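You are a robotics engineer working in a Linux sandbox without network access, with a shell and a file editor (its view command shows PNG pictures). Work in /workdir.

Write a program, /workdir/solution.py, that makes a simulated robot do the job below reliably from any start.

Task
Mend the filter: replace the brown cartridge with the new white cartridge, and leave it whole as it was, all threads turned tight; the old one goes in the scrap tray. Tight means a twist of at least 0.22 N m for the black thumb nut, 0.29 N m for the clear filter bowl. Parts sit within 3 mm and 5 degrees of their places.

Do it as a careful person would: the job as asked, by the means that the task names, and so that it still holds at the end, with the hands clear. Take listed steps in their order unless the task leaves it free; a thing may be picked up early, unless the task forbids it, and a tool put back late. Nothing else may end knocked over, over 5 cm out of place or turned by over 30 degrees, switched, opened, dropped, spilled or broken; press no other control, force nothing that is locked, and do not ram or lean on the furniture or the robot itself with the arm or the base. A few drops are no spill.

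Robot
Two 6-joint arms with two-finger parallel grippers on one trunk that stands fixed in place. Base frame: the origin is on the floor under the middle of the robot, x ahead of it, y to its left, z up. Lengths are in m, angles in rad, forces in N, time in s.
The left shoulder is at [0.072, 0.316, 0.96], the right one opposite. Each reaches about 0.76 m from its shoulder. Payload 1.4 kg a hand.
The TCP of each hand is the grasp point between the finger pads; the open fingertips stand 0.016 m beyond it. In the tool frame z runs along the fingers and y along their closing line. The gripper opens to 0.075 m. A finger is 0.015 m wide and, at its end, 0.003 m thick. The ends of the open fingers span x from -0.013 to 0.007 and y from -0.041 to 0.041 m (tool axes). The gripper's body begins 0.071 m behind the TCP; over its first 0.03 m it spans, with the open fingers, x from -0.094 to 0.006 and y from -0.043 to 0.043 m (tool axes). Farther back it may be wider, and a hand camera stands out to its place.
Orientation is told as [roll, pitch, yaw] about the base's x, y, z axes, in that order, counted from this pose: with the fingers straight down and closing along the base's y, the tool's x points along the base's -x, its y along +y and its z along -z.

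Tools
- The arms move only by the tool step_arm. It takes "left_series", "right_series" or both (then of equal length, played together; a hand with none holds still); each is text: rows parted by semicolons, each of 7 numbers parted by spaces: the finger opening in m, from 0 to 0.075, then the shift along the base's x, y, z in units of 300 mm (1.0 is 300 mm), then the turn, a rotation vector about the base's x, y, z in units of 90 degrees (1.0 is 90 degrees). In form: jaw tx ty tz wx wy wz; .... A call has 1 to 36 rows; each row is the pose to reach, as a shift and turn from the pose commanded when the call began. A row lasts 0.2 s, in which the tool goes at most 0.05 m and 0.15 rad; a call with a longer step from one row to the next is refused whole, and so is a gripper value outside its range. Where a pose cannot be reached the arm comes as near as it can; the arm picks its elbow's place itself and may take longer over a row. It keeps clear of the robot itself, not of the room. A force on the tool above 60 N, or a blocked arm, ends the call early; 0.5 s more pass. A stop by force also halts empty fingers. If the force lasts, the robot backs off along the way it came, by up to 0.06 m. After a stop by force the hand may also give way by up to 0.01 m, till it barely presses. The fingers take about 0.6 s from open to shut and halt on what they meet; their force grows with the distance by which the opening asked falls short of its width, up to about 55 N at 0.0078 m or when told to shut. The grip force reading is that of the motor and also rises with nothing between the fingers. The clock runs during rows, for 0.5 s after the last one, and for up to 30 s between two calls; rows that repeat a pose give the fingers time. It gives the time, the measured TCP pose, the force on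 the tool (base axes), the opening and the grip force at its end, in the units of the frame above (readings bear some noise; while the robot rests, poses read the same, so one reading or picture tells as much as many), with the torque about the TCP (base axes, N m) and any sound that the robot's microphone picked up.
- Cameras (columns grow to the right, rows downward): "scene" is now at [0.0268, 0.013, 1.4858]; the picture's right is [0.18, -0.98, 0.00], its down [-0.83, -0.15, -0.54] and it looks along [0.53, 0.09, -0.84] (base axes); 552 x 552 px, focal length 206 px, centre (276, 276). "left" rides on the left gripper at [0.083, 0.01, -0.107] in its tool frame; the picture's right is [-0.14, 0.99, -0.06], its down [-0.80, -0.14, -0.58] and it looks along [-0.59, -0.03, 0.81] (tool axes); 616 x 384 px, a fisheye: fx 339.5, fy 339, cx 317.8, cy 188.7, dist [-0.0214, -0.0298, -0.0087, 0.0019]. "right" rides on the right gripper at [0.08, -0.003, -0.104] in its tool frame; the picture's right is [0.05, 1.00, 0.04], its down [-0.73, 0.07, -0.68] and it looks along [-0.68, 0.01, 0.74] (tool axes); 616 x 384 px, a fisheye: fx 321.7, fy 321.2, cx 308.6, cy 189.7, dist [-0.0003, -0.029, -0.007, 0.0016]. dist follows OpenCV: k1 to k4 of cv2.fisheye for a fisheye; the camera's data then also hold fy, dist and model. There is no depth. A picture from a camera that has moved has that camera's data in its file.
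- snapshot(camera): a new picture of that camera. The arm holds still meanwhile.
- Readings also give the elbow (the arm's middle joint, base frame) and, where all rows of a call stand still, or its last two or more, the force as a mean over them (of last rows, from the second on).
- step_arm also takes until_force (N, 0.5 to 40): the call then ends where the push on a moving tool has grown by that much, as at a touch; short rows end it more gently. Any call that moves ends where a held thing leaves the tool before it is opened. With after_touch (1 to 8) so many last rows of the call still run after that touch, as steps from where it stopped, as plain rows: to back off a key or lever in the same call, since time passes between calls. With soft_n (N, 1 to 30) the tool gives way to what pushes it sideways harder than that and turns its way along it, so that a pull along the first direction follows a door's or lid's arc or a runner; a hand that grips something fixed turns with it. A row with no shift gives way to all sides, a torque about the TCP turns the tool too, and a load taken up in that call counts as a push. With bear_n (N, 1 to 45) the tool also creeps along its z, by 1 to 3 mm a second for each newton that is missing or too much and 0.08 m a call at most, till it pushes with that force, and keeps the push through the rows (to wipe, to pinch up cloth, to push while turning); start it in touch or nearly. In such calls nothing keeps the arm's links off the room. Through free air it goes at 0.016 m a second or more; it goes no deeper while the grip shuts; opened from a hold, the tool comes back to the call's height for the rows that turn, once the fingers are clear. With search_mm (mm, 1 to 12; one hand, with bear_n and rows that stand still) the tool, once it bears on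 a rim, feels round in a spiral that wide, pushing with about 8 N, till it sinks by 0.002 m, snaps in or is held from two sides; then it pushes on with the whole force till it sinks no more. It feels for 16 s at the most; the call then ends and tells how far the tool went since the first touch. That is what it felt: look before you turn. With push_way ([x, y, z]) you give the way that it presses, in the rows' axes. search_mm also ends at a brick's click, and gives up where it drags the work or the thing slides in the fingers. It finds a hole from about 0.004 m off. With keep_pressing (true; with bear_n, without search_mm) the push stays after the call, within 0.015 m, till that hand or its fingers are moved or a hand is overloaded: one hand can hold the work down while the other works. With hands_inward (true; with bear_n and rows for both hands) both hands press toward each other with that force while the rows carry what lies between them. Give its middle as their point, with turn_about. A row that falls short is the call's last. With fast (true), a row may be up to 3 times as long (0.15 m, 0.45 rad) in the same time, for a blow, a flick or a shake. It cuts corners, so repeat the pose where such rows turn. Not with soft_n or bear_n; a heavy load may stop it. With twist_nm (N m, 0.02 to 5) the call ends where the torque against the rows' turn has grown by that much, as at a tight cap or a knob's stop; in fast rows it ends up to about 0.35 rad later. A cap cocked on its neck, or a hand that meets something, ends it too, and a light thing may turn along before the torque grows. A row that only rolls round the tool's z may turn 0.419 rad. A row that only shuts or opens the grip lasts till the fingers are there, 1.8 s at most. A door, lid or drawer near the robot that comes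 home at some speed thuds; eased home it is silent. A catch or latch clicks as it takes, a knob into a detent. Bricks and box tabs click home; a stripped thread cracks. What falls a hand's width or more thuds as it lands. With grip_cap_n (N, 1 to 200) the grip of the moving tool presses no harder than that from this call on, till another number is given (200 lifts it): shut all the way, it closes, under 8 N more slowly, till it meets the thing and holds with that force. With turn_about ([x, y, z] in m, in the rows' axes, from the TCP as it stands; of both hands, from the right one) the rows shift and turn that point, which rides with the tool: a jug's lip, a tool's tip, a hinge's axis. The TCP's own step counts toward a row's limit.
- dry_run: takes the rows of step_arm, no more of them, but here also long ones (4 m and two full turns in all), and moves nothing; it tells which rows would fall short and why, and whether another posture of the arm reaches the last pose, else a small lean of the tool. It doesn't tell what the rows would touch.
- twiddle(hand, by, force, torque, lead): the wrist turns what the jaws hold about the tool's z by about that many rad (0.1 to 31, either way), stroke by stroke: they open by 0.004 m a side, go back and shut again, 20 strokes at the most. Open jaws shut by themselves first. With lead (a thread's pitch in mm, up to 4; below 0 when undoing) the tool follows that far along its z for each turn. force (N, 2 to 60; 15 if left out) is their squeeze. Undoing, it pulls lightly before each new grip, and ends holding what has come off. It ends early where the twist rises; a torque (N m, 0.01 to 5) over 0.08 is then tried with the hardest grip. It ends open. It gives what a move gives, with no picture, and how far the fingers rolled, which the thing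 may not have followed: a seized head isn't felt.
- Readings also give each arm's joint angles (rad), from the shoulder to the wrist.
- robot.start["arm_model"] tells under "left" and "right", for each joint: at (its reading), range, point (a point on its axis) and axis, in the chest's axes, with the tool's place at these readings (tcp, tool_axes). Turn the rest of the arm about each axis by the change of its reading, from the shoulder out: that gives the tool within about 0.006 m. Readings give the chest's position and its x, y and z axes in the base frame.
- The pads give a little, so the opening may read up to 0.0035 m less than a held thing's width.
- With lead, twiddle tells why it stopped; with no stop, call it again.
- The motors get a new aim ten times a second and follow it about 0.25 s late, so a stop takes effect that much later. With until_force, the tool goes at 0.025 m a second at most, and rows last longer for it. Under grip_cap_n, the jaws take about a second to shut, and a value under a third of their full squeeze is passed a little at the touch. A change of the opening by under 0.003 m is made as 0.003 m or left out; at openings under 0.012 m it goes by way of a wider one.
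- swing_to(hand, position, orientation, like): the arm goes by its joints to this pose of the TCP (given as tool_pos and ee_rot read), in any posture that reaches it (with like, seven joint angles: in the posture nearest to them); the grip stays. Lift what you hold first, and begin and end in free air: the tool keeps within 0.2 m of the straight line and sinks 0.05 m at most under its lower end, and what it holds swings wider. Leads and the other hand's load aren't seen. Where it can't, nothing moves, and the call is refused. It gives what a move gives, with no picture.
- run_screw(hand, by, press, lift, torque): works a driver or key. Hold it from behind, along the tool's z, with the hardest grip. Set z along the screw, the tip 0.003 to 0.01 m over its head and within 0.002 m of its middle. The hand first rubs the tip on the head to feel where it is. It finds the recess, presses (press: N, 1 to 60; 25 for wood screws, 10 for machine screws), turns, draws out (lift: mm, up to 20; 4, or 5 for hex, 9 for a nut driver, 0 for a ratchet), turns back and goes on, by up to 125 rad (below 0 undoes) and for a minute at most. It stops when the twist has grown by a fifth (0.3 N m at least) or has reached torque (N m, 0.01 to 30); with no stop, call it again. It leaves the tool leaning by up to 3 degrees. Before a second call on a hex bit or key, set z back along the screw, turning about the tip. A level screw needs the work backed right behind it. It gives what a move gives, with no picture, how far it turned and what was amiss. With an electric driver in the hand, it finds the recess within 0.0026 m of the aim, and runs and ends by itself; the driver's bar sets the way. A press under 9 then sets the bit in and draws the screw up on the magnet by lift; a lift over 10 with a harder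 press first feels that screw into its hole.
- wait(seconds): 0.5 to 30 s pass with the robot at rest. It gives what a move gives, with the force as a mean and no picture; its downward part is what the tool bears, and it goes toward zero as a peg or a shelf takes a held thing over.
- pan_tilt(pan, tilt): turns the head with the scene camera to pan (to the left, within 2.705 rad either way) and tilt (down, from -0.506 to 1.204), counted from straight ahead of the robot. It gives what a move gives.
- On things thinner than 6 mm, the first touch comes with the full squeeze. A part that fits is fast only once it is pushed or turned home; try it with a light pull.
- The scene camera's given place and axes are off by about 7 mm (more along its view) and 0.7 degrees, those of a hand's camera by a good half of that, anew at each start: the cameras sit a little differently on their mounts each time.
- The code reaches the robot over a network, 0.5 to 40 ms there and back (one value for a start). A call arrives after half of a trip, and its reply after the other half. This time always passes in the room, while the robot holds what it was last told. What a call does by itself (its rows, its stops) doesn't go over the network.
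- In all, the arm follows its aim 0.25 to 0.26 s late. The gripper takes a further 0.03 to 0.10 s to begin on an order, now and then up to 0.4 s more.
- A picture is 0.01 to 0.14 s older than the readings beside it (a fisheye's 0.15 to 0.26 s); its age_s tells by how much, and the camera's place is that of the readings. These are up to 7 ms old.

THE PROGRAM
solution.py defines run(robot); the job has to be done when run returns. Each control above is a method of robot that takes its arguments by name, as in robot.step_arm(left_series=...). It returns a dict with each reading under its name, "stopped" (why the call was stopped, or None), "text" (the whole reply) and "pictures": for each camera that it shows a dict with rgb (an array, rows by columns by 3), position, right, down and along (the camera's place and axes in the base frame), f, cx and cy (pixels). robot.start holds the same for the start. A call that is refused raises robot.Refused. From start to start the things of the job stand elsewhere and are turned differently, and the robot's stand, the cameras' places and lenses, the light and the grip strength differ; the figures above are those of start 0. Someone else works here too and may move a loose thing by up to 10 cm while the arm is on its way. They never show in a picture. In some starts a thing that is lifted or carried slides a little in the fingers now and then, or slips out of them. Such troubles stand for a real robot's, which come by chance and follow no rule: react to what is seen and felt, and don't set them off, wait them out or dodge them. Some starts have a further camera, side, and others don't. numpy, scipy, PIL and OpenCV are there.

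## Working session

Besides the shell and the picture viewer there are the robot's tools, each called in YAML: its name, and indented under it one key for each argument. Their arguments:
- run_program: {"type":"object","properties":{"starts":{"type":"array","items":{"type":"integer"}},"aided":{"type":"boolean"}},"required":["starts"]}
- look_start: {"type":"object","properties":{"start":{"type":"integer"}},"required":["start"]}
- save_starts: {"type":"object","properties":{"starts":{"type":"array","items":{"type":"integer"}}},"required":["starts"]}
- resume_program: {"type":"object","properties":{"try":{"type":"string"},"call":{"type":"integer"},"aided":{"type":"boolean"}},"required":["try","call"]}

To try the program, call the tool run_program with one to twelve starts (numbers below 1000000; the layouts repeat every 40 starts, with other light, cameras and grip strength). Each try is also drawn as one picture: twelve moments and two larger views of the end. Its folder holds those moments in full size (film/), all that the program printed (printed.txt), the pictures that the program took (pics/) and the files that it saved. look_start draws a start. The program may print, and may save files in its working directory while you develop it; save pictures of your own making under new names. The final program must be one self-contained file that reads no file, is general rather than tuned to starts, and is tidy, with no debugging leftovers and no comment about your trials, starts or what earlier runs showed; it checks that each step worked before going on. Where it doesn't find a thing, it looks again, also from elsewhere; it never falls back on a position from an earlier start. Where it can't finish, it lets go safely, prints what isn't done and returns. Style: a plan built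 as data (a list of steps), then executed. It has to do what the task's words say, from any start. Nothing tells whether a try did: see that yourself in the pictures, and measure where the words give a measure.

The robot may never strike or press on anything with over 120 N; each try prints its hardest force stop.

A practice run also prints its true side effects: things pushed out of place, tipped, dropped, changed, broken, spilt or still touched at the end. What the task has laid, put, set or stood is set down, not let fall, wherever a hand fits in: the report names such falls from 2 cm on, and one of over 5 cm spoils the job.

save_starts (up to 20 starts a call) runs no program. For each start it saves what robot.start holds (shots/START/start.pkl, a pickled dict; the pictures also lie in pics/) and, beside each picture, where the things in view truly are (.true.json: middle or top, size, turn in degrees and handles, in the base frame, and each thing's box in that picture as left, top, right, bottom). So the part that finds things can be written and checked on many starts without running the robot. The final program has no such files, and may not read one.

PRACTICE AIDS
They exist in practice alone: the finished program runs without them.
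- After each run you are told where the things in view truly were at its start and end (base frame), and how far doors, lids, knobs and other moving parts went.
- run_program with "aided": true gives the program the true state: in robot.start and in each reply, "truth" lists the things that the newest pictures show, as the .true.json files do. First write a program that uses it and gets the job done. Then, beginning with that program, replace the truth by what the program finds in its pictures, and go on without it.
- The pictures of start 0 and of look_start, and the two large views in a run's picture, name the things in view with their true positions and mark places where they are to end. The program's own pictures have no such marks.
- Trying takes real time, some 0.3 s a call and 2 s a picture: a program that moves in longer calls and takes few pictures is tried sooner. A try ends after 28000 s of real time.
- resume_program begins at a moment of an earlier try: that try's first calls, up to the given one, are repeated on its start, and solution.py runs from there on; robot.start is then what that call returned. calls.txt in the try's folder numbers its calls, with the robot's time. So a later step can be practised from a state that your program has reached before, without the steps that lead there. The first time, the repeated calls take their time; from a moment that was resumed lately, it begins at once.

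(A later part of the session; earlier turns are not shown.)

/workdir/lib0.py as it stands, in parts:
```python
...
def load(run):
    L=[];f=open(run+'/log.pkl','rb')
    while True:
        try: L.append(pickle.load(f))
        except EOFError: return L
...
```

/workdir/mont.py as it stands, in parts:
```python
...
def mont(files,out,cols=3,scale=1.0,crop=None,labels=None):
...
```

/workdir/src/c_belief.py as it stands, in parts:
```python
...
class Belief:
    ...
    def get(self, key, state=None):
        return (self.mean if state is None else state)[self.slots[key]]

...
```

```bash
cd /workdir && cat src/j_carry.py src/k_screw.py src/l_steps.py src/z_run.py
```

```text
# --------------------------------------------------------------------------
# Picking up and setting down
# --------------------------------------------------------------------------

FILTER_WEIGHT = 6.0


def holds(arm, name):
    return abs(arm.gap - GRIPS[name].width * arm.belief.size) < 0.004 and arm.jaw < arm.gap - 0.0005


def gripped(rig, arm, name):
    """Note that a part is now between the fingers."""
    if not holds(arm, name):
        raise Trouble(f"the {TITLES[name]} is not between the fingers")
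    rig.belief.hang(name, arm.side)
    rig.belief.loosen(name, GRIPPED)


def check_grip(rig, arm, name, *others):
    """See how a part sits in the fingers by now."""
    if not holds(arm, name):
        raise Trouble(f"the {TITLES[name]} has slipped out")
    rig.belief.loosen(name, GRIPPED)
    check(rig, arm, name, *others)


def straddle(rig, arm, name, yaw, pitch=0.0):
    """Bring the open fingers around a part."""
    belief, grip = rig.belief, GRIPS[name]
    whole = "head" if belief.parents[name] == "head" else name

    def hand():
        return grip_pose(belief.point(name, grip.height), yaw, pitch)

    planned = hand()
    arm.jaw = grip.opening
    travel(rig, arm, backed(planned, 0.055))
    check(rig, arm, whole)
    if norm(offset(planned, hand())[:3]) > 0.004:
        rig.reach(arm, backed(hand(), 0.05))
        check(rig, arm, whole)
    rig.reach(arm, hand(), 0.002, 0.015)
    check(rig, arm, whole)
    if norm(offset(arm.pose, hand())[:3]) > 0.002:
        rig.reach(arm, hand(), 0.0015)


def take(rig, arm, name, goal):
    """Have a part in the hand and free of what it sat on, in a grip that will do at the goal."""
    belief = rig.belief
    if belief.parents[name] != arm.side:
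        straddle(rig, arm, name, *choose_grip(rig, arm, name, goal))
        rig.set_jaw(arm, 0.0, GRIPS[name].force)
        gripped(rig, arm, name)
        arm.burden = PULL * FILTER_WEIGHT * (name == "head")
    lift = lift_needed(belief, name, belief.point(name))
    if lift > 0:
        rig.reach(arm, shifted(arm.pose, UP * lift), stride=0.012)
    check_grip(rig, arm, name)


def bring_over(rig, arm, name, goal, height):
    """Carry a part to a height over its goal, and tell the hand's yaw."""
    yaw = choose_yaw(rig, arm, name, goal)
    travel(rig, arm, carrying(arm, name, shifted(goal, UP * height), yaw))
    check_grip(rig, arm, name)
    return yaw


def lower(rig, arm, name, goal, yaw):
    """Lower a part towards its goal till something bears it, and tell how far over the goal that is."""
    for depth in (0.005, 0.01, 0.015, 0.02):
        rig.glide(arm, carrying(arm, name, shifted(goal, -UP * depth), yaw), 0.006, rest=2)
        height = rig.belief.point(name)[2] - goal[2, 3]
        if height + depth > 0.003:
            return height
    raise Trouble(f"nothing bears the {TITLES[name]}")


def release(rig, arm, opening):
    """Open the fingers and draw them back."""
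    arm.burden = NO_LOAD
    rig.relax(arm)
    pose = arm.pose
    rig.set_jaw(arm, opening)
    rig.glide(arm, backed(pose, 0.05), 0.015, rest=3)


def set_down(rig, arm, name, goal, yaw):
    """Stand a part that hovers over its goal on it."""
    belief = rig.belief
    rig.reach(arm, carrying(arm, name, shifted(goal, UP * 0.008), yaw), stride=0.015)
    if lower(rig, arm, name, goal, yaw) > 0.012:
        raise Trouble(f"something lies where the {TITLES[name]} is to stand")
    belief.hang(name, "table")
    belief.reset(name, [goal[2, 3] - belief.table, 0, 0], [0.002 * (name != "head"), 0, 0], [2, 3, 4])
    belief.loosen(name, NUDGED)
    release(rig, arm, GRIPS[name].opening)
    check(rig, arm, name)


def shift_part(rig, arm, name, goal):
    take(rig, arm, name, goal)
    goal = shifted(goal, UP * (rig.belief.table - goal[2, 3]))
    set_down(rig, arm, name, goal, bring_over(rig, arm, name, goal, 0.018))


def on_head(belief, height):
    return frame(EYE, belief.point("head", height))


def centre_over_head(rig, arm, name, height, yaw, within):
    """Hold a part at a height on the head's axis, as both hands' cameras see it."""
    belief = rig.belief
    for _ in range(4):
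        rig.reach(arm, carrying(arm, name, on_head(belief, height), yaw), within, 0.012)
        check(rig, arm, "head", name)
        look(rig, rig.other(arm), "head", name)
        if norm((belief.point(name) - belief.point("head"))[:2]) < 1.3 * within:
            return
    raise Trouble(f"the {TITLES[name]} does not come over the middle of the head")


# --------------------------------------------------------------------------
# Turning threads: the left hand turns, the right one holds the head
# --------------------------------------------------------------------------

# length: from tight to free; squeeze: how far the fingers are told inside the part while it only has to run
Thread = namedtuple("Thread", "pitch length squeeze torque")
THREADS = {"nut": Thread(0.00125, 0.0078, 0.0013, 0.48), "bowl": Thread(0.003, 0.009, 0.0009, 0.58)}
SEATED = 0.2  # a twist in N m that a running thread does not give


def arc(point, first, last, rise=0.0, step=0.3):
    """Poses of the hand that turn it about the upright line through a point."""
    shares = np.linspace(0, 1, int(abs(last - first) / step) + 2)[1:]
    return [grip_pose(point + UP * rise * share, first + (last - first) * share) for share in shares]


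def twist(rig):
    """The clockwise torque of the left hand, by its wrist's give and by the motors, whichever is less."""
    arm = rig.left
    clockwise = -arm.chain.links(arm.joints)[2][5, 2]
    by_give = clockwise * STIFFNESS[5] * (arm.aim - arm.joints)[5] - STIFFNESS[5] * arm.trail[5]
    return min(by_give, rig.reply["left_torque"][2] - 0.08)


def stroke(rig, name, first, last, jaw, rise, pull, step=0.3):
    """Open, swing to one yaw, close and turn to another; tell how far the hand has risen in the turn."""
    arm, point = rig.left, rig.belief.point(name, GRIPS[name].height)
    back = arm.path(arc(point, yaw_of(arm.pose), first))
    swing = [arm.aim] + arm.aims(back)
    for joints in back:
        arm.pass_through(joints)
    turning = arm.aims(arm.path(arc(point, first, last, rise, step)), PULL * pull)
    aims = swing + swing[-1:] * 3 + turning + turning[-1:] * 2
    jaws = [GRIPS[name].opening] * (len(swing) + 1) + [jaw] * (len(turning) + 4)
    rig.play({arm: aims}, {arm: jaws}, fast=True, grip_cap_n=200)
    return arm.pose[2, 3] - point[2]


def thread_height(belief, name):
    """How far a part is over its seat."""
    return belief.get(name)[2] - SEATS[name]


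def note_turn(belief, name, angle):
    travel_along = THREADS[name].pitch * angle / (2 * np.pi)
    height = np.clip(thread_height(belief, name) + travel_along, -0.001, THREADS[name].length + 0.002)
    belief.mean[belief.slots[name][2]] = SEATS[name] + height
    belief.loosen(name, [0, 0, travel_along, 0, 0, 0])
    belief.loosen("head", NUDGED / 3)


def comes_off(rig, name):
    """Try whether the gripped part follows the hand up."""
    arm, start = rig.left, rig.left.pose
    rig.glide(arm, shifted(start, UP * 0.008), 0.004, rest=2)
    if arm.pose[2, 3] > start[2, 3] + 0.004:
        return True
    rig.glide(arm, grip_pose(rig.belief.point(name, GRIPS[name].height), yaw_of(start)), 0.004)
    return False


def unscrew(rig, name):
    """Turn a part back, pulling lightly, till it is free in the hand."""
    belief, arm, thread = rig.belief, rig.left, THREADS[name]
    if belief.parents[name] != "head":
        return
    first, last = sweep(rig, belief.pose("head"))
    straddle(rig, arm, name, first)
    jaw = GRIPS[name].width * belief.size - 0.005
    for count in range(int(3.5 * np.pi * thread.length / thread.pitch / (last - first))):
        if count == 0:
            rise = stroke(rig, name, first, last, 0.0, 0.003, 3.0, 0.08)
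        else:
            rise = stroke(rig, name, first, last, jaw, 0.003, 3.0)
        note_turn(belief, name, last - first)
        if rise > 0.0045 and comes_off(rig, name):
            belief.put(name, "left", [-GRIP_LINE[0], 0, -GRIPS[name].height * belief.size, 0, 0, 0], 2 * GRIPPED)
            check_grip(rig, arm, name)
            return
        if count % 4 == 0:
            belief.loosen("head", NUDGED)
            check(rig, arm, "head")
    raise Trouble(f"the {TITLES[name]} does not come off")


def start_thread(rig, name):
    """Set a part squarely on its thread and give it a first turn."""
    belief, arm, thread = rig.belief, rig.left, THREADS[name]
    last, first = sweep(rig, belief.pose("head"))
    top = SEATS[name] + thread.length
    take(rig, arm, name, on_head(belief, top))
    clear = lift_needed(belief, name, belief.point("head")) / belief.size
    travel(rig, arm, carrying(arm, name, on_head(belief, clear), first - 0.2))
    check_grip(rig, arm, name, "head")
    if name == "bowl":
        centre_over_head(rig, arm, name, clear - 0.005, first - 0.2, 0.002)
    centre_over_head(rig, arm, name, top + 0.008, first, 0.0008)
    rig.glide(arm, carrying(arm, name, on_head(belief, top - 0.001), first), 0.003, -3 * PULL, rest=2)
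    start, axis = arm.pose, belief.point("head")
    turning = [spun(start, axis, angle) for angle in np.linspace(0, last - first, 15)[1:]]
    rig.follow(arm, arm.path(turning), -4 * PULL, rest=3)
    belief.loosen("head", NUDGED / 3)
    check_grip(rig, arm, name, "head")
    look(rig, rig.right, "head", name)
    height = (belief.point(name) - belief.point("head"))[2] / belief.size
    if height > top + 0.0012:
        raise Trouble(f"the {TITLES[name]} has not sunk onto its thread")
    belief.put(name, "head", [0, 0, height, 0, 0, 0], [0, 0, 0.001, 0, 0, 0])


def run_down(rig, name):
    """Turn a part down to its seat, in a grip so light that it slips there."""
    belief, arm, thread = rig.belief, rig.left, THREADS[name]
    last, first = sweep(rig, belief.pose("head"))
    jaw = arm.gap - thread.squeeze
    for count in range(int(2.5 * np.pi * thread.length / thread.pitch / (first - last))):
        stroke(rig, name, first, last, jaw, thread.pitch * (last - first) / (2 * np.pi), -1.5 * (count < 3))
        note_turn(belief, name, last - first)
        seated = twist(rig) > SEATED
        if seated or count % 4 == 3:
            belief.loosen("head", NUDGED * seated)
            check(rig, arm, "head")
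        if seated:
            return


def tighten(rig, name):
    """Turn a part on in the hardest grip, little by little, till its twist is well over what is asked."""
    belief, arm, thread = rig.belief, rig.left, THREADS[name]
    last, first = sweep(rig, belief.pose("head"))
    for _ in range(6):
        yaw = first - 0.05
        stroke(rig, name, first, yaw, 0.0, 0.0, 0.0)
        point, firm = belief.point(name, GRIPS[name].height), 0
        while yaw > last and firm < 2:
            step = 0.2 if twist(rig) < SEATED else 0.05
            rig.follow(arm, arm.path(arc(point, yaw, yaw - step, step=0.11)), rest=2)
            yaw, firm = yaw - step, firm + 1 if twist(rig) > thread.torque else 0
        rig.relax(arm)
        note_turn(belief, name, yaw - first)
        belief.loosen("head", NUDGED)
        if firm == 2:
            return
        check(rig, arm, "head")
    raise Trouble(f"the {TITLES[name]} does not get tight")


# --------------------------------------------------------------------------
# The steps of the job
# --------------------------------------------------------------------------

def survey(rig):
    belief = rig.belief
    rig.play({arm: list(np.linspace(arm.joints, PARKED, 15)[1:]) for arm in (rig.left, rig.right)})
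    rig.call("pan_tilt", pan=0.0, tilt=1.05)
    rig.call("wait", seconds=0.5)
    picture = take_overview(rig)
    rig.bench = Bench(picture, belief.table)
    caps = cap_places(picture, belief.table + 0.067, rig.bench.from_mat < 0.1)
    if not caps:
        raise Trouble("the white cartridge is not to be seen")
    belief.put("new", "table", [*caps[0], MAT_TOP, 0, 0, 0], ROUGHLY + [0, 0, 0.003, 0, 0, 0])
    belief.put("head", "table", [*rig.bench.filter_places[0], 0, 0, 0, 0], ROUGHLY)
    belief.put("old", "head", [0, 0, SEATS["old"], 0, 0, 0], [0.0005, 0.0005, 0, 0, 0, 0])
    for name in THREADS:
        belief.put(name, "head", [0, 0, SEATS[name] + 0.0005, 0, 0, 0], [0, 0, 0.001, 0, 0, 0])


def bring_filter(rig):
    belief = rig.belief
    if belief.parents["head"] == "table":
        study(rig, rig.left, "head")
    if rig.station is None:
        rig.station = choose_station(rig)
        wanted = heading(rig.station[:3, 0])
        belief.mean[belief.slots["head"][5]] = wanted + wrapped(belief.get("head")[5] - wanted, np.pi)
        rig.home = belief.pose("head")
    shift_part(rig, rig.left, "head", rig.station)
    study(rig, rig.left, "head")


def hold_head(rig):
    belief, arm = rig.belief, rig.right

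    def hand(distance):
        return backed(port_pose(rig, belief.pose("head")), distance)

    park(rig, rig.left)
    if arm.pictures < 4:
        study(rig, arm, "head")
    travel(rig, arm, hand(0.08))
    check(rig, arm, "head")
    arm.jaw = 0.036
    rig.reach(arm, hand(0.03), 0.003, 0.015)
    check(rig, arm, "head")
    rig.reach(arm, hand(0.025), 0.0015)
    rig.glide(arm, hand(0.0), 0.006, rest=3)
    rig.set_jaw(arm, 0.0)
    rig.relax(arm)
    belief.loosen("head", NUDGED)
    if not 0.02 < arm.gap / belief.size < 0.028:
        raise Trouble("the port is not between the fingers")
    check(rig, arm, "head")


def let_go_of_head(rig):
    arm = rig.right
    release(rig, arm, 0.036)
    rig.belief.loosen("head", NUDGED)
    look(rig, arm, "head")
    rig.glide(arm, backed(arm.pose, 0.03))


def set_aside(rig, name):
    shift_part(rig, rig.left, name, frame(EYE, choose_parking(rig, name)))


def clear_hands(rig):
    for arm in (rig.left, rig.right):
        if arm.jaw == 0:
            let_go_of_head(rig)
        park(rig, arm)


def scrap_cartridge(rig):
    belief, arm = rig.belief, rig.left

    def goal():
        return frame(EYE, [*rig.bench.tray, belief.table + TRAY_FLOOR])

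    rig.bench.lay_tray(take_overview(rig), belief.table)
    take(rig, arm, "old", goal())
    yaw = bring_over(rig, arm, "old", goal(), TRAY_RIM + 0.015)
    set_down(rig, arm, "old", goal(), yaw)
    park(rig, arm)


def fit_cartridge(rig):
    belief, arm = rig.belief, rig.right
    if belief.parents["new"] == "table":
        find(rig, arm, "new")
    take(rig, arm, "new", on_head(belief, SEATS["new"]))
    seat_pose = on_head(belief, SEATS["new"])
    yaw = bring_over(rig, arm, "new", seat_pose, lift_needed(belief, "new", seat_pose[:3, 3]) + 0.005)
    face(rig, rig.left, belief.point("head", 0.1), (-0.3, 0.7, 0.17))
    centre_over_head(rig, arm, "new", ROD_TIP + 0.008, yaw, 0.0012)
    rig.glide(arm, carrying(arm, "new", on_head(belief, ROD_TIP - 0.008), yaw), 0.004, rest=2)
    if belief.point("new")[2] > belief.point("head", ROD_TIP - 0.003)[2]:
        raise Trouble("the white cartridge has missed the rod")
    if lower(rig, arm, "new", on_head(belief, SEATS["new"]), yaw) > 0.006:
        raise Trouble("the white cartridge sticks on the rod")
    belief.put("new", "head", [0, 0, SEATS["new"], 0, 0, 0], [0.0015, 0.0015, 0, 0, 0, 0])
    belief.loosen("head", NUDGED / 3)
    release(rig, arm, GRIPS["new"].opening)
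    check(rig, arm, "head")
    check(rig, rig.left, "head")


def screw_on(rig, name):
    start_thread(rig, name)
    run_down(rig, name)
    tighten(rig, name)
    release(rig, rig.left, GRIPS[name].opening)
    check(rig, rig.left, "head")
    look(rig, rig.right, "head")


def return_filter(rig):
    shift_part(rig, rig.left, "head", rig.home)


Step = namedtuple("Step", "title action arguments", defaults=((),))

PLAN = [
    Step("look over the table", survey),
    Step("stand the filter where both hands reach it", bring_filter),
    Step("hold the filter's head", hold_head),
    Step("unscrew the bowl", unscrew, ("bowl",)),
    Step("set the bowl aside", set_aside, ("bowl",)),
    Step("unscrew the thumb nut", unscrew, ("nut",)),
    Step("set the thumb nut aside", set_aside, ("nut",)),
    Step("let go of the head", clear_hands),
    Step("put the brown cartridge in the scrap tray", scrap_cartridge),
    Step("put the white cartridge on the rod", fit_cartridge),
    Step("hold the head again", hold_head),
    Step("screw the thumb nut on tight", screw_on, ("nut",)),
    Step("screw the bowl on tight", screw_on, ("bowl",)),
    Step("let go of the mended filter", clear_hands),
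    Step("stand the filter back in its place", return_filter),
    Step("take the hands away", clear_hands),
]


def run(robot):
    rig = Rig(robot)
    for step in PLAN:
        step.action(rig, *step.arguments)
```

```bash
cd /workdir && cat trace.py devlib.py res.py build.py sub.py dev.py
```

```text
# dev instrumentation
import base64,zlib
RIG=None
def dump_belief(B):
    d={k:v for k,v in vars(B).items() if k!='chains'};d['postures']={k:tuple(v) for k,v in d['postures'].items()};return deepcopy(d)
def save(rig,name,step):
    g={k:v for k,v in vars(rig).items() if k not in('robot','belief','left','right','reply','bench')}
    pickle.dump((rig.robot.n,dump_belief(rig.belief),[{k:v for k,v in vars(a).items() if k not in('belief','chain')} for a in (rig.left,rig.right)],g,rig.start0,step,None if rig.bench is None else {k:(v.astype('float16') if getattr(v,'ndim',0)==2 and v.dtype!=bool else v) for k,v in vars(rig.bench).items()}),open(name+'.pkl','wb'))
def newrig(robot):
    st=robot.start
    rig=Rig(robot);rig.start0=dict({k:v for k,v in st.items() if k not in('truth','text')},pictures={k:dict(v,rgb=np.zeros((4,4,3))) for k,v in st['pictures'].items()});return rig
def restore(robot,blob):
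    n,d,A,g,st,step,b=pickle.loads(zlib.decompress(base64.b64decode(blob)));now=robot.start;robot.start=st;rig=newrig(robot);robot.n=n
    d['postures']={k:Posture(*v) for k,v in d['postures'].items()};vars(rig.belief).update(d);vars(rig).update(g)
    for a,v in zip((rig.left,rig.right),A): vars(a).update(v)
    if b: rig.bench=Bench.__new__(Bench);vars(rig.bench).update({k:(v.astype('float32') if getattr(v,'dtype',0)==np.float16 else v) for k,v in b.items()})
    return rig,step
def P(*a): print('#%d t%.0f'%(RIG.robot.n,getattr(RIG.robot,'t',0)),*a)
def mm(v): return np.array2string(np.asarray(v)*1000,precision=1,floatmode='fixed').replace('  ',' ').replace('  ',' ')
def tru(names):
    T=RIG.robot.truth
    return ' | '.join(f"{k} {T[TN[k]]['centre']} y{T[TN[k]]['yaw']:.0f} t{T[TN[k]]['tilt']}" for k in names if TN.get(k) in T)
def overlay(B,pic,side,names,tag):
    o=Outline(B,pic,side,names,B.mean);u=o.pixels(o.state);k=2
    if not hasattr(pic,'im'): pic.im=cv2.resize((255*(pic.rgb[...,::-1]/255)**.75).astype('uint8'),None,fx=k,fy=k,interpolation=cv2.INTER_CUBIC);pic.row=0
    for p,kd in zip(u,o.kinds): cv2.circle(pic.im,(int(p[0]*k+k/2),int(p[1]*k+k/2)),1,[(0,255,0),(0,255,255),(0,0,255)][kd],-1)
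    pic.row+=1;cv2.putText(pic.im,tag,(5,30+30*pic.row),0,1,(0,255,255),2);cv2.imwrite('fit%04d.jpg'%RIG.robot.n,pic.im)
def wrap(name):
    def deco(f):
        g=globals()[name];globals()[name]=lambda *a,**k:f(g,*a,**k)
    return deco
SC=[]
@wrap('fit_outline')
def _(g,*a,**k):
    f=g(*a,**k);SC.append('%.2f/%d'%(f.score,f.count));return f
@wrap('recognise')
def _(g,B,pic,side,name):
    RIG.robot.note(kind='look',n=RIG.robot.n,side=side,name=name,belief=dump_belief(B));SC.clear()
    rel=lambda:apply(inverse(B.tool(side)),middle(B,name));r0=rel()
    ok=g(B,pic,side,name);names=[name,*B.borne_by(name)]
    P('  look',side[0],name,*SC,'' if ok else 'FAIL',mm(rel()-r0),*['%s%s'%(n,mm(B.get(n)[2:3] if n in THREADS else B.get(n)[:2])) for n in names[1:] if n!='ports'],
      *(['hand',mm(B.get(name)[:5]),'head',mm(unseat(inverse(frame(EYE,B.point('head')))@B.pose(name))[:5])] if B.parents[name] in B.chains else []),'||',tru([n for n in names if n!='old' or len(names)==1]))
    overlay(B,pic,side,names,name+' '+' '.join(SC));return ok
@wrap('search')
def _(g,B,pic,side,name,*a):
    RIG.robot.note(kind='search',n=RIG.robot.n,side=side,name=name,belief=dump_belief(B));SC.clear()
    f=g(B,pic,side,name,*a);T=deepcopy(B);T.adopt(f)
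    P('  search',side[0],name,*SC,T.get(name),'||',tru([name]));overlay(T,pic,side,[name,*B.borne_by(name)],'search %s %.2f'%(name,f.score));return f
@wrap('stroke')
def _(g,rig,name,first,last,jaw,*a):
    R0=rig.right.pose;r=g(rig,name,first,last,jaw,*a);L=rig.left
    P('  stroke %s %.2f>%.2f jaw %.1f gap %.1f rise %.1f lag6 %.0f Tz %.2f'%(name,first,last,jaw*1e3,L.gap*1e3,r*1e3,(L.aim-L.joints)[5]*1e3,rig.reply['left_torque'][2]),'gf',rig.reply['left_gripper_force'],'off',mm((apply(L.pose,GRIP_LINE)-rig.belief.point('head'))[:2]),'R',mm(offset(R0,rig.right.pose)),mm([rig.right.gap]));return r
LT=[0]
@wrap('twist')
def _(g,rig):
    r=g(rig);L=rig.left
    if LT[0]!=rig.robot.n and r>.15: P('  twist %.2f lag6 %.0f Tz %.2f yaw %.3f Ryaw %.3f'%(r,(L.aim-L.joints)[5]*1e3,rig.reply['left_torque'][2],yaw_of(L.pose),yaw_of(rig.right.pose)))
    LT[0]=rig.robot.n;return r
def loud(n):
    @wrap(n)
    def _(g,*a,**k):
        r=g(*a,**k);P(' ',n,*[x for x in a if isinstance(x,str)],'->',unseat(r) if np.shape(r)==(4,4) else np.round(r,4) if r is not None and not isinstance(r,bool) else r);return r
for n in('choose_station','choose_parking','choose_grip','choose_yaw','lower','comes_off'): loud(n)
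_call=Rig.call
def call(self,control,**k):
    r=_call(self,control,**k)
    x=[l for l in r['text'].split('\n') if l.split(':')[0].split('_')[0] not in('t','left','right','chest position','chest axes','head pan, tilt') and 'joints allow' not in l]
    if x or r['stopped']: P('  TEXT',r['stopped'],x)
    return r
Rig.call=call
def main(robot):
    global RIG
    rig,first=restore(robot,BLOB) if 'BLOB' in globals() else (newrig(robot),0)
    RIG=rig;t0=time.time()
    for i,step in list(enumerate(PLAN))[first:globals().get('LAST',99)]:
        save(rig,'s%d'%i,i);P('STEP',i,step.title,'real %.0f cpu %.0f'%(time.time()-t0,time.process_time()),'size %.3f table %.4f'%(rig.belief.size,rig.belief.table))
        if 'attempt' in globals():
            if not attempt(rig,step): P('GAVE UP');give_up(rig,PLAN[i:]);return
        else: step.action(rig,*step.arguments)
    save(rig,'s%d'%(i+1),i+1);P('DONE',tru(TN))
import sys,pickle,time,traceback
np.set_printoptions(precision=4,suppress=True,linewidth=170)
class Log:
    def __init__(s,r): s.r=r; s.start=r.start; s.Refused=r.Refused; s.f=open('log.pkl','wb'); s.n=0; s.truth={}; s.put('start',{},r.start)
    def put(s,n,kw,r):
        d=dict(r); d['pictures']={k:{a:b for a,b in v.items() if a!='rgb'} for k,v in r.get('pictures',{}).items()}
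        pickle.dump((n,kw,d),s.f); s.f.flush()
        if 't' in r: s.t=r['t']
        for t in r.get('truth') or []:
            if 'centre' in t: s.truth[t['name']]=t
    def note(s,**kw): pickle.dump(('note',kw,{}),s.f); s.f.flush()
    def __getattr__(s,n):
        def f(**kw):
            s.n+=1
            r=getattr(s.r,n)(**kw); s.put(n,kw,r); return r
        return f
TN={'head':'brass filter head','nut':'black thumb nut','bowl':'clear filter bowl','old':'brown cartridge','new':'white cartridge'}
def tr(robot,tag=''):
    print(tag,'#%d t=%.0f'%(robot.n,robot.t),' | '.join(f"{k} {robot.truth[n]['centre']} y{robot.truth[n]['yaw']:.0f} t{robot.truth[n]['tilt']}" for k,n in TN.items() if n in robot.truth))
def run(robot):
    sys.stdout=open('out.txt','w',buffering=1)
    t=time.time()
    try: main(Log(robot))
    except Exception: traceback.print_exc(file=sys.stdout)
    print('real time',time.time()-t,'cpu',time.process_time())
import sys,base64,zlib,pickle
b=open(sys.argv[1],'rb').read();print('call',pickle.loads(b)[0])
open('blob.py','w').write('BLOB=%r\n'%base64.b64encode(zlib.compress(b)).decode())
import sys,glob
def build(extra=(),out='solution.py',pat='src/[a-y]_*.py'):
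    s=''.join(open(f).read() for f in sorted(glob.glob(pat)))
    for f in extra: s+='\n'+open(f).read()
    open(out,'w').write(s.rstrip()+'\n')
if __name__=='__main__': build(sys.argv[1:])
def sub(f,a,b,c=1):
    f=f if '/' in f or f.endswith('.py') else __import__('glob').glob('/workdir/src/%s_*.py'%f)[0]
    s=open(f).read();assert a in s,(f,a);assert c==0 or s.count(a)==1,(f,a,s.count(a));open(f,'w').write(s.replace(a,b))
import pickle,glob,json,sys,time,os
for _f in sorted(glob.glob('/workdir/src/[a-y]_*.py')): exec(compile(open(_f).read(),_f,'exec'))
from lib0 import load,rpy2R
from mont import mont,plot
from truths import T as TRUE
np.set_printoptions(precision=4,suppress=True,linewidth=170)
def draw(belief,P,side,names,state=None,k=3,half=None):
    o=Outline(belief,P,side,names,belief.mean if state is None else state);u=o.pixels(o.state)
    im=cv2.resize((255*(P.rgb[...,::-1]/255)**.75).astype('uint8'),None,fx=k,fy=k,interpolation=cv2.INTER_CUBIC)
    for p,kd in zip(u,o.kinds): cv2.circle(im,(int(p[0]*k+k/2),int(p[1]*k+k/2)),1,[(0,255,0),(0,255,255),(0,0,255)][kd],-1)
    if half:
        c=((u.min(0)+u.max(0))/2*k).astype(int) if len(u) else np.array([308*k,192*k]); im=np.pad(im,((half*k,)*2,(half*k,)*2,(0,0)))[c[1]:c[1]+2*half*k,c[0]:c[0]+2*half*k]
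    return im
```

```bash
cd /workdir && ls runs | tail -8; ls runs/023*; for d in runs/023*/; do echo == $d; cat $d/out.txt | cut -c1-200 | tail -22; done; cat lib0.py | head -30; cat mont.py
```

```text
022_start25
022_start26
022_start30
022_start38
022_start39
023_start0
023_start1
023_start23
runs/023_start0:
calls.txt
film
film.png
fit0006.jpg
fit0008.jpg
fit0010.jpg
fit0012.jpg
fit0014.jpg
fit0016.jpg
fit0019.jpg
fit0021.jpg
fit0027.jpg
fit0029.jpg
fit0031.jpg
fit0033.jpg
fit0035.jpg
fit0038.jpg
fit0040.jpg
fit0042.jpg
fit0044.jpg
fit0046.jpg
fit0048.jpg
fit0053.jpg
fit0055.jpg
fit0057.jpg
fit0059.jpg
fit0061.jpg
fit0066.jpg
fit0071.jpg
fit0076.jpg
fit0082.jpg
fit0084.jpg
fit0086.jpg
fit0092.jpg
log.pkl
out.txt
pics
printed.txt
s0.pkl
s1.pkl
s2.pkl
s3.pkl
s4.pkl
s5.pkl
solution.py

runs/023_start1:
calls.txt
film
film.png
fit0006.jpg
fit0008.jpg
fit0010.jpg
fit0012.jpg
fit0014.jpg
fit0016.jpg
fit0019.jpg
fit0021.jpg
log.pkl
out.txt
pics
printed.txt
s0.pkl
s1.pkl
solution.py

runs/023_start23:
calls.txt
film
film.png
fit0006.jpg
fit0008.jpg
fit0010.jpg
fit0012.jpg
fit0014.jpg
fit0016.jpg
fit0024.jpg
fit0026.jpg
fit0033.jpg
fit0035.jpg
fit0037.jpg
fit0039.jpg
fit0041.jpg
fit0044.jpg
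fit0046.jpg
fit0048.jpg
fit0050.jpg
fit0052.jpg
fit0054.jpg
log.pkl
out.txt
pics
printed.txt
s0.pkl
s1.pkl
s2.pkl
solution.py
== runs/023_start0/
#70 t151   stroke bowl 0.39>1.77 jaw 51.1 gap 55.2 rise 2.1 lag6 25 Tz -0.13 gf 27.6 off [ 0.8 -1.5] R [-0.1 -0.3 -0.2 -0.8 0.1 -0.2] [25.2]
#71 t151   look l head 0.47/593 0.47/592  [ 1.7 -0.5 0.1] old[-0.1 0.0] nut[104.0] bowl[39.5] || head [0.406, 0.291, 0.798] y-3 t0 | nut [0.407, 0.291, 0.853] y48 t0 | bowl [0.407, 0.291, 0.83] y-45 t
#72 t157   stroke bowl 0.39>1.77 jaw 51.1 gap 55.7 rise 1.9 lag6 22 Tz -0.14 gf 32.5 off [ 0.9 -1.1] R [ 0.0 0.2 0.3 1.8 1.5 -2.6] [25.2]
#73 t162   stroke bowl 0.39>1.77 jaw 51.1 gap 55.7 rise 2.4 lag6 26 Tz -0.14 gf 32.4 off [ 1.7 -1.4] R [-0.2 -1.1 -1.2 -2.9 0.1 -1.0] [25.2]
#74 t166   stroke bowl 0.39>1.77 jaw 51.1 gap 55.2 rise 1.8 lag6 21 Tz -0.11 gf 25.8 off [ 1.5 -1.6] R [ 0.2 -0.2 0.1 -0.4 -0.7 -1.5] [25.2]
#75 t171   stroke bowl 0.39>1.77 jaw 51.1 gap 56.0 rise 2.4 lag6 18 Tz -0.14 gf 32.4 off [ 1.1 -2.1] R [-0.0 0.3 0.2 0.7 0.2 0.9] [25.2]
#76 t171   look l head 0.48/606 0.48/606  [ 1.6 -0.8 0.1] old[-0.1 0.0] nut[104.0] bowl[42.6] || head [0.408, 0.29, 0.798] y-4 t0 | nut [0.408, 0.29, 0.853] y47 t0 | bowl [0.408, 0.29, 0.832] y-101 t0
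#77 t176   stroke bowl 0.39>1.77 jaw 51.1 gap 55.7 rise 2.1 lag6 25 Tz -0.13 gf 27.2 off [ 0.4 -1.0] R [ 0.1 0.5 0.6 0.9 -0.0 0.5] [25.2]
#78 t181   stroke bowl 0.39>1.77 jaw 51.1 gap 55.4 rise 2.3 lag6 25 Tz -0.10 gf 26.3 off [ 0.4 -1.8] R [ 0.1 -0.5 -0.4 -1.3 -0.3 -0.5] [25.2]
#79 t186   stroke bowl 0.39>1.77 jaw 51.1 gap 56.0 rise 2.4 lag6 14 Tz -0.12 gf 32.3 off [ 1.0 -1.4] R [ 0.3 0.1 0.3 0.6 -0.3 -0.5] [25.2]
#80 t191   stroke bowl 0.39>1.77 jaw 51.1 gap 55.7 rise 8.5 lag6 10 Tz -0.05 gf 26.8 off [ 3.5 -1.7] R [ 0.0 0.2 0.3 1.5 0.4 -0.5] [25.2]
#81 t192   comes_off bowl -> True
#82 t192   look l bowl 0.56/165  [-0.9 0.2 0.8] hand [ 3.3 0.7 -80.6 10.0 12.1] head [ 1.9 -1.8 58.4 -15.1 -2.7] || bowl [0.409, 0.289, 0.847] y-161 t0
#82 t192 STEP 4 set the bowl aside real 350 cpu 25 size 1.023 table 0.7351
#82 t192   choose_parking bowl -> [0.404  0.412  0.7351]
#84 t195   look l bowl 0.67/225  [-0.7 -0.1 2.0] hand [ 3.5 0.7 -82.5 12.0 22.3] head [ 0.0 -1.5 129.1 -25.9 5.9] || bowl [0.408, 0.289, 0.92] y-161 t1
#84 t195   choose_yaw bowl -> 1.5146
#86 t199   look l bowl 0.67/237  [-0.2 -0.1 0.4] hand [ 3.7 0.6 -82.9 12.4 23.4] head [-14.6 127.6 16.5 -5.6 8.0] || bowl [0.391, 0.415, 0.807] y-175 t1
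#88 t202   lower bowl -> 0.0002
#92 t206   look l bowl 0.64/201  [-0.5 -1.3 1.4] || bowl [0.394, 0.416, 0.79] y-175 t0
#92 t206 DONE head [0.408, 0.289, 0.798] y-4 t0 | nut [0.409, 0.289, 0.854] y47 t0 | bowl [0.394, 0.416, 0.79] y-175 t0 | old [0.409, 0.29, 0.815] y-3 t0 | new [0.545, -0.204, 0.779] y4 t0
real time 381.3208634853363 cpu 25.86520687
== runs/023_start1/
#16 t30   look l head 0.51/638  [0.3 0.2 0.5] old[-0.1 -0.0] nut[102.9] bowl[35.3] || head [0.449, 0.446, 0.791] y-134 t0 | nut [0.449, 0.446, 0.843] y-134 t0 | bowl [0.449, 0.446, 0.818] y126 t0
#19 t34   look l head 0.52/630  [ 0.1 0.1 -0.0] old[-0.1 -0.0] nut[102.9] bowl[35.3] hand [ 2.9 0.2 -103.2 0.6 -1.5] head [ 0.0 0.0 0.0 2.3 -6.2] || head [0.451, 0.447, 0.803] y-134 t0 | nut [0.451, 0
#19 t34   choose_yaw head -> None
#21 t43   look l head 0.56/625  [-0.1 -0.0 0.1] old[-0.1 -0.1] nut[102.9] bowl[35.4] hand [ 2.9 0.2 -103.3 0.6 0.2] head [ 0.0 0.0 0.0 -23.3 -6.0] || head [0.45, 0.071, 0.814] y-73 t1 | nut [0.449, 0.
#28 t54   lower head -> 0.0132
Traceback (most recent call last):
  File "solution.py", line 1841, in run
    try: main(Log(robot))
         ~~~~^^^^^^^^^^^^
  File "solution.py", line 1923, in main
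    else: step.action(rig,*step.arguments)
          ~~~~~~~~~~~^^^^^^^^^^^^^^^^^^^^^
  File "solution.py", line 1702, in bring_filter
    shift_part(rig, rig.left, "head", rig.station)
    ~~~~~~~~~~^^^^^^^^^^^^^^^^^^^^^^^^^^^^^^^^^^^^
  File "solution.py", line 1506, in shift_part
    set_down(rig, arm, name, goal, bring_over(rig, arm, name, goal, 0.018))
    ~~~~~~~~^^^^^^^^^^^^^^^^^^^^^^^^^^^^^^^^^^^^^^^^^^^^^^^^^^^^^^^^^^^^^^^
  File "solution.py", line 1495, in set_down
    raise Trouble(f"something lies where the {TITLES[name]} is to stand")
<run_path>.Trouble: something lies where the filter is to stand
real time 81.46064496040344 cpu 6.957790375
== runs/023_start23/
#35 t53   search l head 0.54/304 0.56/371 [ 0.3834  0.2323 -0.     -0.      0.     -1.0364] || head [0.386, 0.227, 0.803] y-60 t0
#37 t57   look l head 0.62/411  [ 0.0 -0.2 0.0] old[-0.1 -0.1] nut[103.8] bowl[34.2] || head [0.386, 0.227, 0.803] y-60 t0 | nut [0.386, 0.227, 0.857] y-97 t0 | bowl [0.386, 0.227, 0.829] y-16 t0
#39 t62   look l head 0.57/402  [ 0.2 0.8 -0.1] old[-0.1 -0.1] nut[103.8] bowl[34.2] || head [0.386, 0.227, 0.803] y-60 t0 | nut [0.386, 0.227, 0.857] y-97 t0 | bowl [0.386, 0.227, 0.829] y-16 t0
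#41 t65   look l head 0.62/423  [ 0.9 1.2 -0.7] old[-0.1 -0.1] nut[103.9] bowl[34.2] || head [0.386, 0.227, 0.803] y-60 t0 | nut [0.386, 0.227, 0.857] y-97 t0 | bowl [0.386, 0.227, 0.829] y-16 t0
#41 t65 STEP 2 hold the filter's head real 88 cpu 9 size 0.989 table 0.7455
#44 t74   search r head 0.60/332 0.57/412 [ 0.3798  0.2247 -0.     -0.      0.     -1.0166] || head [0.386, 0.227, 0.803] y-60 t0
#46 t77   look r head 0.61/440  [-0.8 1.4 1.2] old[-0.1 -0.1] nut[103.9] bowl[34.1] || head [0.386, 0.227, 0.803] y-60 t0 | nut [0.386, 0.227, 0.857] y-97 t0 | bowl [0.386, 0.227, 0.829] y-16 t0
#48 t81   look r head 0.62/451  [-0.1 0.2 -1.2] old[-0.1 -0.1] nut[103.9] bowl[34.1] || head [0.386, 0.227, 0.803] y-60 t0 | nut [0.386, 0.227, 0.857] y-97 t0 | bowl [0.386, 0.227, 0.829] y-16 t0
#50 t84   look r head 0.57/457  [-1.1 -1.0 -0.8] old[-0.1 -0.1] nut[103.9] bowl[34.1] || head [0.386, 0.227, 0.803] y-60 t0 | nut [0.386, 0.227, 0.857] y-97 t0 | bowl [0.386, 0.227, 0.829] y-16 t0
#52 t90   look r head 0.59/406  [ 2.6 -1.4 0.4] old[-0.1 -0.1] nut[103.9] bowl[34.1] || head [0.386, 0.227, 0.803] y-60 t0 | nut [0.386, 0.227, 0.857] y-97 t0 | bowl [0.386, 0.227, 0.829] y-16 t0
#54 t92   look r head 0.56/550  [ 1.1 -2.2 0.4] old[-0.0 -0.1] nut[104.0] bowl[34.1] || head [0.386, 0.227, 0.803] y-60 t0 | nut [0.386, 0.227, 0.857] y-97 t0 | bowl [0.386, 0.227, 0.829] y-16 t0
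Traceback (most recent call last):
  File "solution.py", line 1841, in run
    try: main(Log(robot))
         ~~~~^^^^^^^^^^^^
  File "solution.py", line 1923, in main
    else: step.action(rig,*step.arguments)
          ~~~~~~~~~~~^^^^^^^^^^^^^^^^^^^^^
  File "solution.py", line 1726, in hold_head
    raise Trouble("the port is not between the fingers")
<run_path>.Trouble: the port is not between the fingers
real time 118.9985032081604 cpu 12.338915222
import numpy as np, cv2, pickle
from scipy.spatial.transform import Rotation as Rot
np.set_printoptions(precision=4,suppress=True,linewidth=160)
R0=np.diag([-1.,1,-1])
def rpy2R(r): return Rot.from_euler('xyz',r).as_matrix()@R0
def R2rpy(R): return Rot.from_matrix(R@R0.T).as_euler('xyz')
def rv(v): return Rot.from_rotvec(v).as_matrix()
def lg(R): return Rot.from_matrix(R).as_rotvec()
def ori(yaw,pitch=0.): return rv([0,0,yaw])@rv([0,-pitch,0])@R0
class Kin:
    def __init__(s,st,side):
        m=st['arm_model'][side]; s.c=np.array(st['chest position'])
        k=[0,1,3,4,5,6]
        s.at=np.array(m['at'])[k]; s.rng=np.array(m['range'])[k]; s.pt=np.array(m['point'])[k]+s.c
        s.ax=np.array(m['axis'])[k]; s.ax/=np.linalg.norm(s.ax,axis=1)[:,None]
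        s.tcp=np.array(m['tcp'])+s.c; s.R=Rot.from_matrix(np.array(m['tool_axes']).T).as_matrix()
    def fk(s,q,full=False):
        R=np.eye(3);t=np.zeros(3);P=[];A=[]
        for i in range(6):
            P.append(R@s.pt[i]+t);A.append(R@s.ax[i])
            Ri=rv(s.ax[i]*(q[i]-s.at[i])); t=t+R@(s.pt[i]-Ri@s.pt[i]); R=R@Ri
        if full: return R@s.tcp+t,R@s.R,np.array(P),np.array(A)
        return R@s.tcp+t,R@s.R
    def ik(s,p,R,q=None):
        q=s.at.copy() if q is None else np.array(q)
        for i in range(60):
            p1,R1,P,A=s.fk(q,True); e=np.r_[p-p1,0.3*lg(R@R1.T)]
            if np.linalg.norm(e)<1e-5: break
            J=np.vstack([np.cross(A,p1-P).T,0.3*A.T]); d=np.linalg.solve(J.T@J+1e-5*np.eye(6),J.T@e)
            q=np.clip(q+d*min(1,0.4/np.abs(d).max()),s.rng[:,0],s.rng[:,1])
import sys,cv2,numpy as np
def mont(files,out,cols=3,scale=1.0,crop=None,labels=None):
    ims=[]
    for i,f in enumerate(files):
        im=cv2.imread(f) if isinstance(f,str) else f
        if crop: im=im[crop[1]:crop[3],crop[0]:crop[2]]
        if scale!=1: im=cv2.resize(im,None,fx=scale,fy=scale,interpolation=cv2.INTER_CUBIC if scale>1 else cv2.INTER_AREA)
        im=im.copy()
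        lab=labels[i] if labels else (f.split('/')[-1] if isinstance(f,str) else str(i))
        cv2.putText(im,str(lab),(3,14),0,0.45,(0,255,255),1)
        ims.append(im)
    h=max(i.shape[0] for i in ims); w=max(i.shape[1] for i in ims)
    rows=(len(ims)+cols-1)//cols
    M=np.zeros((rows*h,cols*w,3),np.uint8)
    for k,im in enumerate(ims):
        M[(k//cols)*h:(k//cols)*h+im.shape[0],(k%cols)*w:(k%cols)*w+im.shape[1]]=im
    cv2.imwrite(out,M)
if __name__=='__main__':
    mont(sys.argv[4:],sys.argv[1],int(sys.argv[2]),float(sys.argv[3]))
def plot(x,y,c=None,w=300,h=200,line=False):
    im=np.full((h,w,3),255,np.uint8); x=np.array(x,float);y=np.array(y,float)
    fx=lambda v:int(30+(w-40)*(v-x.min())/(np.ptp(x)+1e-12)); fy=lambda v:int(h-20-(h-40)*(v-y.min())/(np.ptp(y)+1e-12))
    col=[(255,0,0),(0,0,255),(0,150,0),(0,0,0),(200,0,200),(0,160,220)]
    for i in range(len(x)):
        cv2.circle(im,(fx(x[i]),fy(y[i])),2,col[0 if c is None else int(c[i])%6],-1)
        if line and i: cv2.line(im,(fx(x[i-1]),fy(y[i-1])),(fx(x[i]),fy(y[i])),(150,150,150))
    for t,p in [(y.max(),(0,28)),(y.min(),(0,h-22)),(x.min(),(25,h-4)),(x.max(),(w-50,h-4))]: cv2.putText(im,'%.4g'%t,p,0,0.35,(0,0,0))
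    cv2.rectangle(im,(0,0),(w-1,h-1),(0,0,0)); return im
```

```bash
cd /workdir && grep -n "def load" -A8 lib0.py; cat > lg.py <<'E'
import sys
from lib0 import load
import numpy as np
L=[x for x in load(sys.argv[1]+'/log.pkl') if x[0]!='note'];side=sys.argv[2]
for i in range(int(sys.argv[3]),min(len(L),int(sys.argv[4])+1)):
    n,kw,d=L[i]
    if side+'_tool_pos' in d:
        rows=kw.get(side+'_series','').split(';')
        print(i,n,'t%.1f'%d['t'],len(rows),d[side+'_tool_pos'],d[side+'_ee_rot'],'F',d[side+'_contact_force'],'gap',d[side+'_finger_gap'],d[side+'_gripper_force'],np.round(np.array(rows[-1].split()[1:4],float)*300,1))
    else: print(i,n,kw)
E
python lg.py runs/023_start23 right 48 60; python lg.py runs/023_start1 left 15 30; python lg.py runs/023_start23 left 15 33
```

```text
76:def load(run):
77-    L=[];f=open(run+'/log.pkl','rb')
78-    while True:
79-        try: L.append(pickle.load(f))
80-        except EOFError: return L
81-def tr(r,tag=''):
82-    print(tag,'|'.join(f"{t['name'].split()[-1] if 'cart' not in t['name'] else t['name'][:5]} {t['centre']} y{t['yaw']:.0f} t{t['tilt']}" for t in r['truth'] if t['name'] in('brass filter head','black thumb nut','clear filter bowl','brown cartridge','white cartridge')))
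83-def unproj(c,uv):
84-    uv=np.atleast_2d(np.array(uv,float))Traceback (most recent call last):
  File "/workdir/lg.py", line 4, in <module>
    L=[x for x in load(sys.argv[1]+'/log.pkl') if x[0]!='note'];side=sys.argv[2]
                  ~~~~^^^^^^^^^^^^^^^^^^^^^^^^
  File "/workdir/lib0.py", line 77, in load
    L=[];f=open(run+'/log.pkl','rb')
           ~~~~^^^^^^^^^^^^^^^^^^^^^
NotADirectoryError: [Errno 20] Not a directory: 'runs/023_start23/log.pkl/log.pkl'
Traceback (most recent call last):
  File "/workdir/lg.py", line 4, in <module>
    L=[x for x in load(sys.argv[1]+'/log.pkl') if x[0]!='note'];side=sys.argv[2]
                  ~~~~^^^^^^^^^^^^^^^^^^^^^^^^
  File "/workdir/lib0.py", line 77, in load
    L=[];f=open(run+'/log.pkl','rb')
           ~~~~^^^^^^^^^^^^^^^^^^^^^
NotADirectoryError: [Errno 20] Not a directory: 'runs/023_start1/log.pkl/log.pkl'
Traceback (most recent call last):
  File "/workdir/lg.py", line 4, in <module>
    L=[x for x in load(sys.argv[1]+'/log.pkl') if x[0]!='note'];side=sys.argv[2]
                  ~~~~^^^^^^^^^^^^^^^^^^^^^^^^
  File "/workdir/lib0.py", line 77, in load
    L=[];f=open(run+'/log.pkl','rb')
           ~~~~^^^^^^^^^^^^^^^^^^^^^
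NotADirectoryError: [Errno 20] Not a directory: 'runs/023_start23/log.pkl/log.pkl'
```

```bash
cd /workdir && sed -i "s#load(sys.argv\[1\]+'/log.pkl')#load(sys.argv[1])#" lg.py
python lg.py runs/023_start23 right 48 60; python lg.py runs/023_start1 left 15 30; python lg.py runs/023_start23 left 15 33
```

```text
48 snapshot {'camera': 'right'}
49 step_arm t84.0 11 [0.3309, 0.1478, 0.8928] [0.014, -0.738, 1.037] F [4.4, 8.0, -0.8] gap 0.0749 0.0 [ 29.4 -41.3 -23.4]
50 snapshot {'camera': 'right'}
51 step_arm t89.5 22 [0.3942, 0.1372, 0.8474] [0.592, 0.304, -0.829] F [0.3, 1.8, 2.2] gap 0.0749 0.0 [ 58.4 -13.9 -68.3]
52 snapshot {'camera': 'right'}
53 step_arm t91.9 7 [0.4011, 0.1648, 0.8061] [0.592, 0.326, -0.826] F [-7.0, -7.0, 2.4] gap 0.0359 0.1 [ 10.5  36.7 -32.7]
54 snapshot {'camera': 'right'}
55 step_arm t93.8 4 [0.4005, 0.1689, 0.8011] [0.599, 0.321, -0.82] F [-5.1, -5.8, 2.8] gap 0.0359 0.0 [ 1.8  1.6 -7.6]
56 step_arm t96.0 8 [0.4052, 0.1826, 0.7826] [0.598, 0.324, -0.817] F [-6.2, -8.8, 5.2] gap 0.0359 0.1 [  2.6  13.3 -21.5]
57 step_arm t96.9 1 [0.4052, 0.1827, 0.7823] [0.597, 0.326, -0.817] F [-8.9, -9.4, 4.4] gap 0.0304 54.0 [0. 0. 0.]
58 step_arm t97.6 1 [0.406, 0.1821, 0.7828] [0.598, 0.326, -0.817] F [-3.2, -3.1, 0.9] gap 0.0304 54.2 [ 0.3 -3.   9.2]
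15 step_arm t30.0 7 [0.4471, 0.4561, 0.8402] [0.072, -0.053, -0.77] F [-0.8, 1.4, 3.2] gap 0.075 0.1 [ -8.5  -1.4 -62.8]
16 snapshot {'camera': 'left'}
17 step_arm t32.3 1 [0.447, 0.4561, 0.84] [0.072, -0.053, -0.77] F [0.6, 1.2, 2.5] gap 0.0536 33.9 [0. 0. 0.]
18 step_arm t34.1 6 [0.4487, 0.4562, 0.8555] [0.075, -0.052, -0.773] F [0.3, 0.9, -8.5] gap 0.0536 33.1 [14.2 10.8 58.6]
19 snapshot {'camera': 'left'}
20 step_arm t43.0 36 [0.4463, 0.0574, 0.8636] [-0.096, -0.066, 0.314] F [0.9, -0.2, -2.2] gap 0.0534 32.6 [ -12.3 -406.5  -21.7]
21 snapshot {'camera': 'left'}
22 step_arm t45.4 5 [0.4491, 0.059, 0.856] [-0.094, -0.08, 0.338] F [1.8, -0.7, -1.7] gap 0.0534 32.9 [ 4.2  2.  -7.4]
23 step_arm t46.7 4 [0.448, 0.059, 0.8564] [-0.092, -0.079, 0.332] F [1.2, -0.3, -2.0] gap 0.0534 32.6 [-4.8  2.7  2.7]
24 step_arm t48.1 4 [0.4481, 0.0602, 0.8564] [-0.093, -0.077, 0.33] F [-4.5, 2.3, -4.8] gap 0.0534 32.8 [1.6 1.7 2.9]
25 step_arm t49.4 4 [0.4457, 0.0587, 0.8569] [-0.089, -0.072, 0.324] F [-5.9, 3.3, -6.3] gap 0.0534 33.0 [-2.8 -6.4  2.9]
26 step_arm t50.7 4 [0.4481, 0.0604, 0.857] [-0.093, -0.075, 0.331] F [-5.2, 3.0, -4.9] gap 0.0534 32.3 [9.4 0.9 2.9]
27 step_arm t52.1 4 [0.446, 0.0582, 0.857] [-0.093, -0.073, 0.324] F [-5.3, 2.9, -6.5] gap 0.0534 32.8 [-4.9 -4.7  2.8]
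28 step_arm t53.8 6 [0.4522, 0.056, 0.8548] [-0.113, -0.09, 0.33] F [3.4, -1.4, -1.4] gap 0.0534 32.5 [  6.   -1.4 -10. ]
15 step_arm t28.3 7 [0.3938, 0.267, 0.8492] [-0.049, -0.049, -0.389] F [0.5, 0.9, 2.1] gap 0.0749 0.0 [ -5.   -0.1 -61.4]
16 snapshot {'camera': 'left'}
17 step_arm t30.5 1 [0.3932, 0.2675, 0.8478] [-0.045, -0.049, -0.391] F [0.6, 0.8, 3.7] gap 0.0546 32.9 [0. 0. 0.]
18 step_arm t32.0 5 [0.3906, 0.2677, 0.8527] [-0.049, -0.037, -0.389] F [-5.9, 0.9, -16.8] gap 0.0546 31.7 [ 8.6  1.2 45.9]
19 step_arm t33.5 5 [0.3904, 0.2677, 0.854] [-0.051, -0.035, -0.389] F [-4.4, 1.6, -17.0] gap 0.0546 31.7 [ 0.6 -0.1  2.3]
20 step_arm t35.0 5 [0.3908, 0.2676, 0.8544] [-0.051, -0.037, -0.389] F [-3.5, -0.6, -18.1] gap 0.0546 31.8 [ 0.6 -0.1  2.3]
21 step_arm t36.4 4 [0.392, 0.2659, 0.8567] [-0.051, -0.037, -0.393] F [-2.4, 1.4, -17.6] gap 0.0546 32.7 [ 0.3 -2.3  2.3]
22 step_arm t37.7 4 [0.3922, 0.2677, 0.8571] [-0.049, -0.037, -0.388] F [-0.7, 0.2, -19.1] gap 0.0546 31.9 [1.1 5.9 2.3]
23 step_arm t39.0 4 [0.3934, 0.2679, 0.8597] [-0.05, -0.037, -0.388] F [-1.2, -0.7, -19.0] gap 0.0546 32.0 [0.7 0.2 2.3]
24 snapshot {'camera': 'left'}
25 step_arm t42.4 12 [0.3767, 0.2238, 0.8586] [-0.044, 0.0, 0.113] F [11.3, -0.7, -15.0] gap 0.0546 31.7 [-23.6 -49.9  -8.1]
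26 snapshot {'camera': 'left'}
27 step_arm t44.3 4 [0.3863, 0.222, 0.8515] [-0.056, -0.03, 0.101] F [0.6, 0.3, -10.2] gap 0.0546 32.2 [ 10.1  -1.4 -20.7]
28 step_arm t45.6 4 [0.3818, 0.2232, 0.8534] [-0.052, -0.012, 0.103] F [9.6, -1.3, -15.4] gap 0.0546 31.9 [-4.9  1.2 18.8]
29 step_arm t46.9 4 [0.3819, 0.2231, 0.8501] [-0.052, -0.017, 0.101] F [7.1, 0.1, -1.3] gap 0.0546 32.0 [ -2.6   0.4 -35. ]
30 step_arm t47.7 1 [0.3815, 0.2234, 0.8505] [-0.051, -0.016, 0.103] F [0.1, 0.1, -4.9] gap 0.0546 31.9 [5.5 1.4 8.7]
31 step_arm t48.7 1 [0.3807, 0.2234, 0.8521] [-0.049, -0.014, 0.101] F [1.3, 0.5, -3.8] gap 0.0746 0.0 [0. 0. 0.]
32 step_arm t50.6 7 [0.3836, 0.2234, 0.9165] [-0.056, -0.039, 0.103] F [-1.0, 0.0, -3.5] gap 0.0746 0.0 [ 0.7 -0.1 64.9]
33 snapshot {'camera': 'left'}
```

```bash
cd /workdir && ls runs/023_start1/film; cat runs/023_start1/printed.txt | tail; python -c "
from mont import mont
mont(['runs/023_start1/fit0021.jpg','runs/023_start23/fit0054.jpg'],'v/a.png',1,0.8)"
```

```text
00_0s.png
01_6s.png
02_6s.png
03_14s.png
04_23s.png
05_28s.png
06_28s.png
07_34s.png
08_43s.png
09_48s.png
10_54s.png
11_54s.png
```

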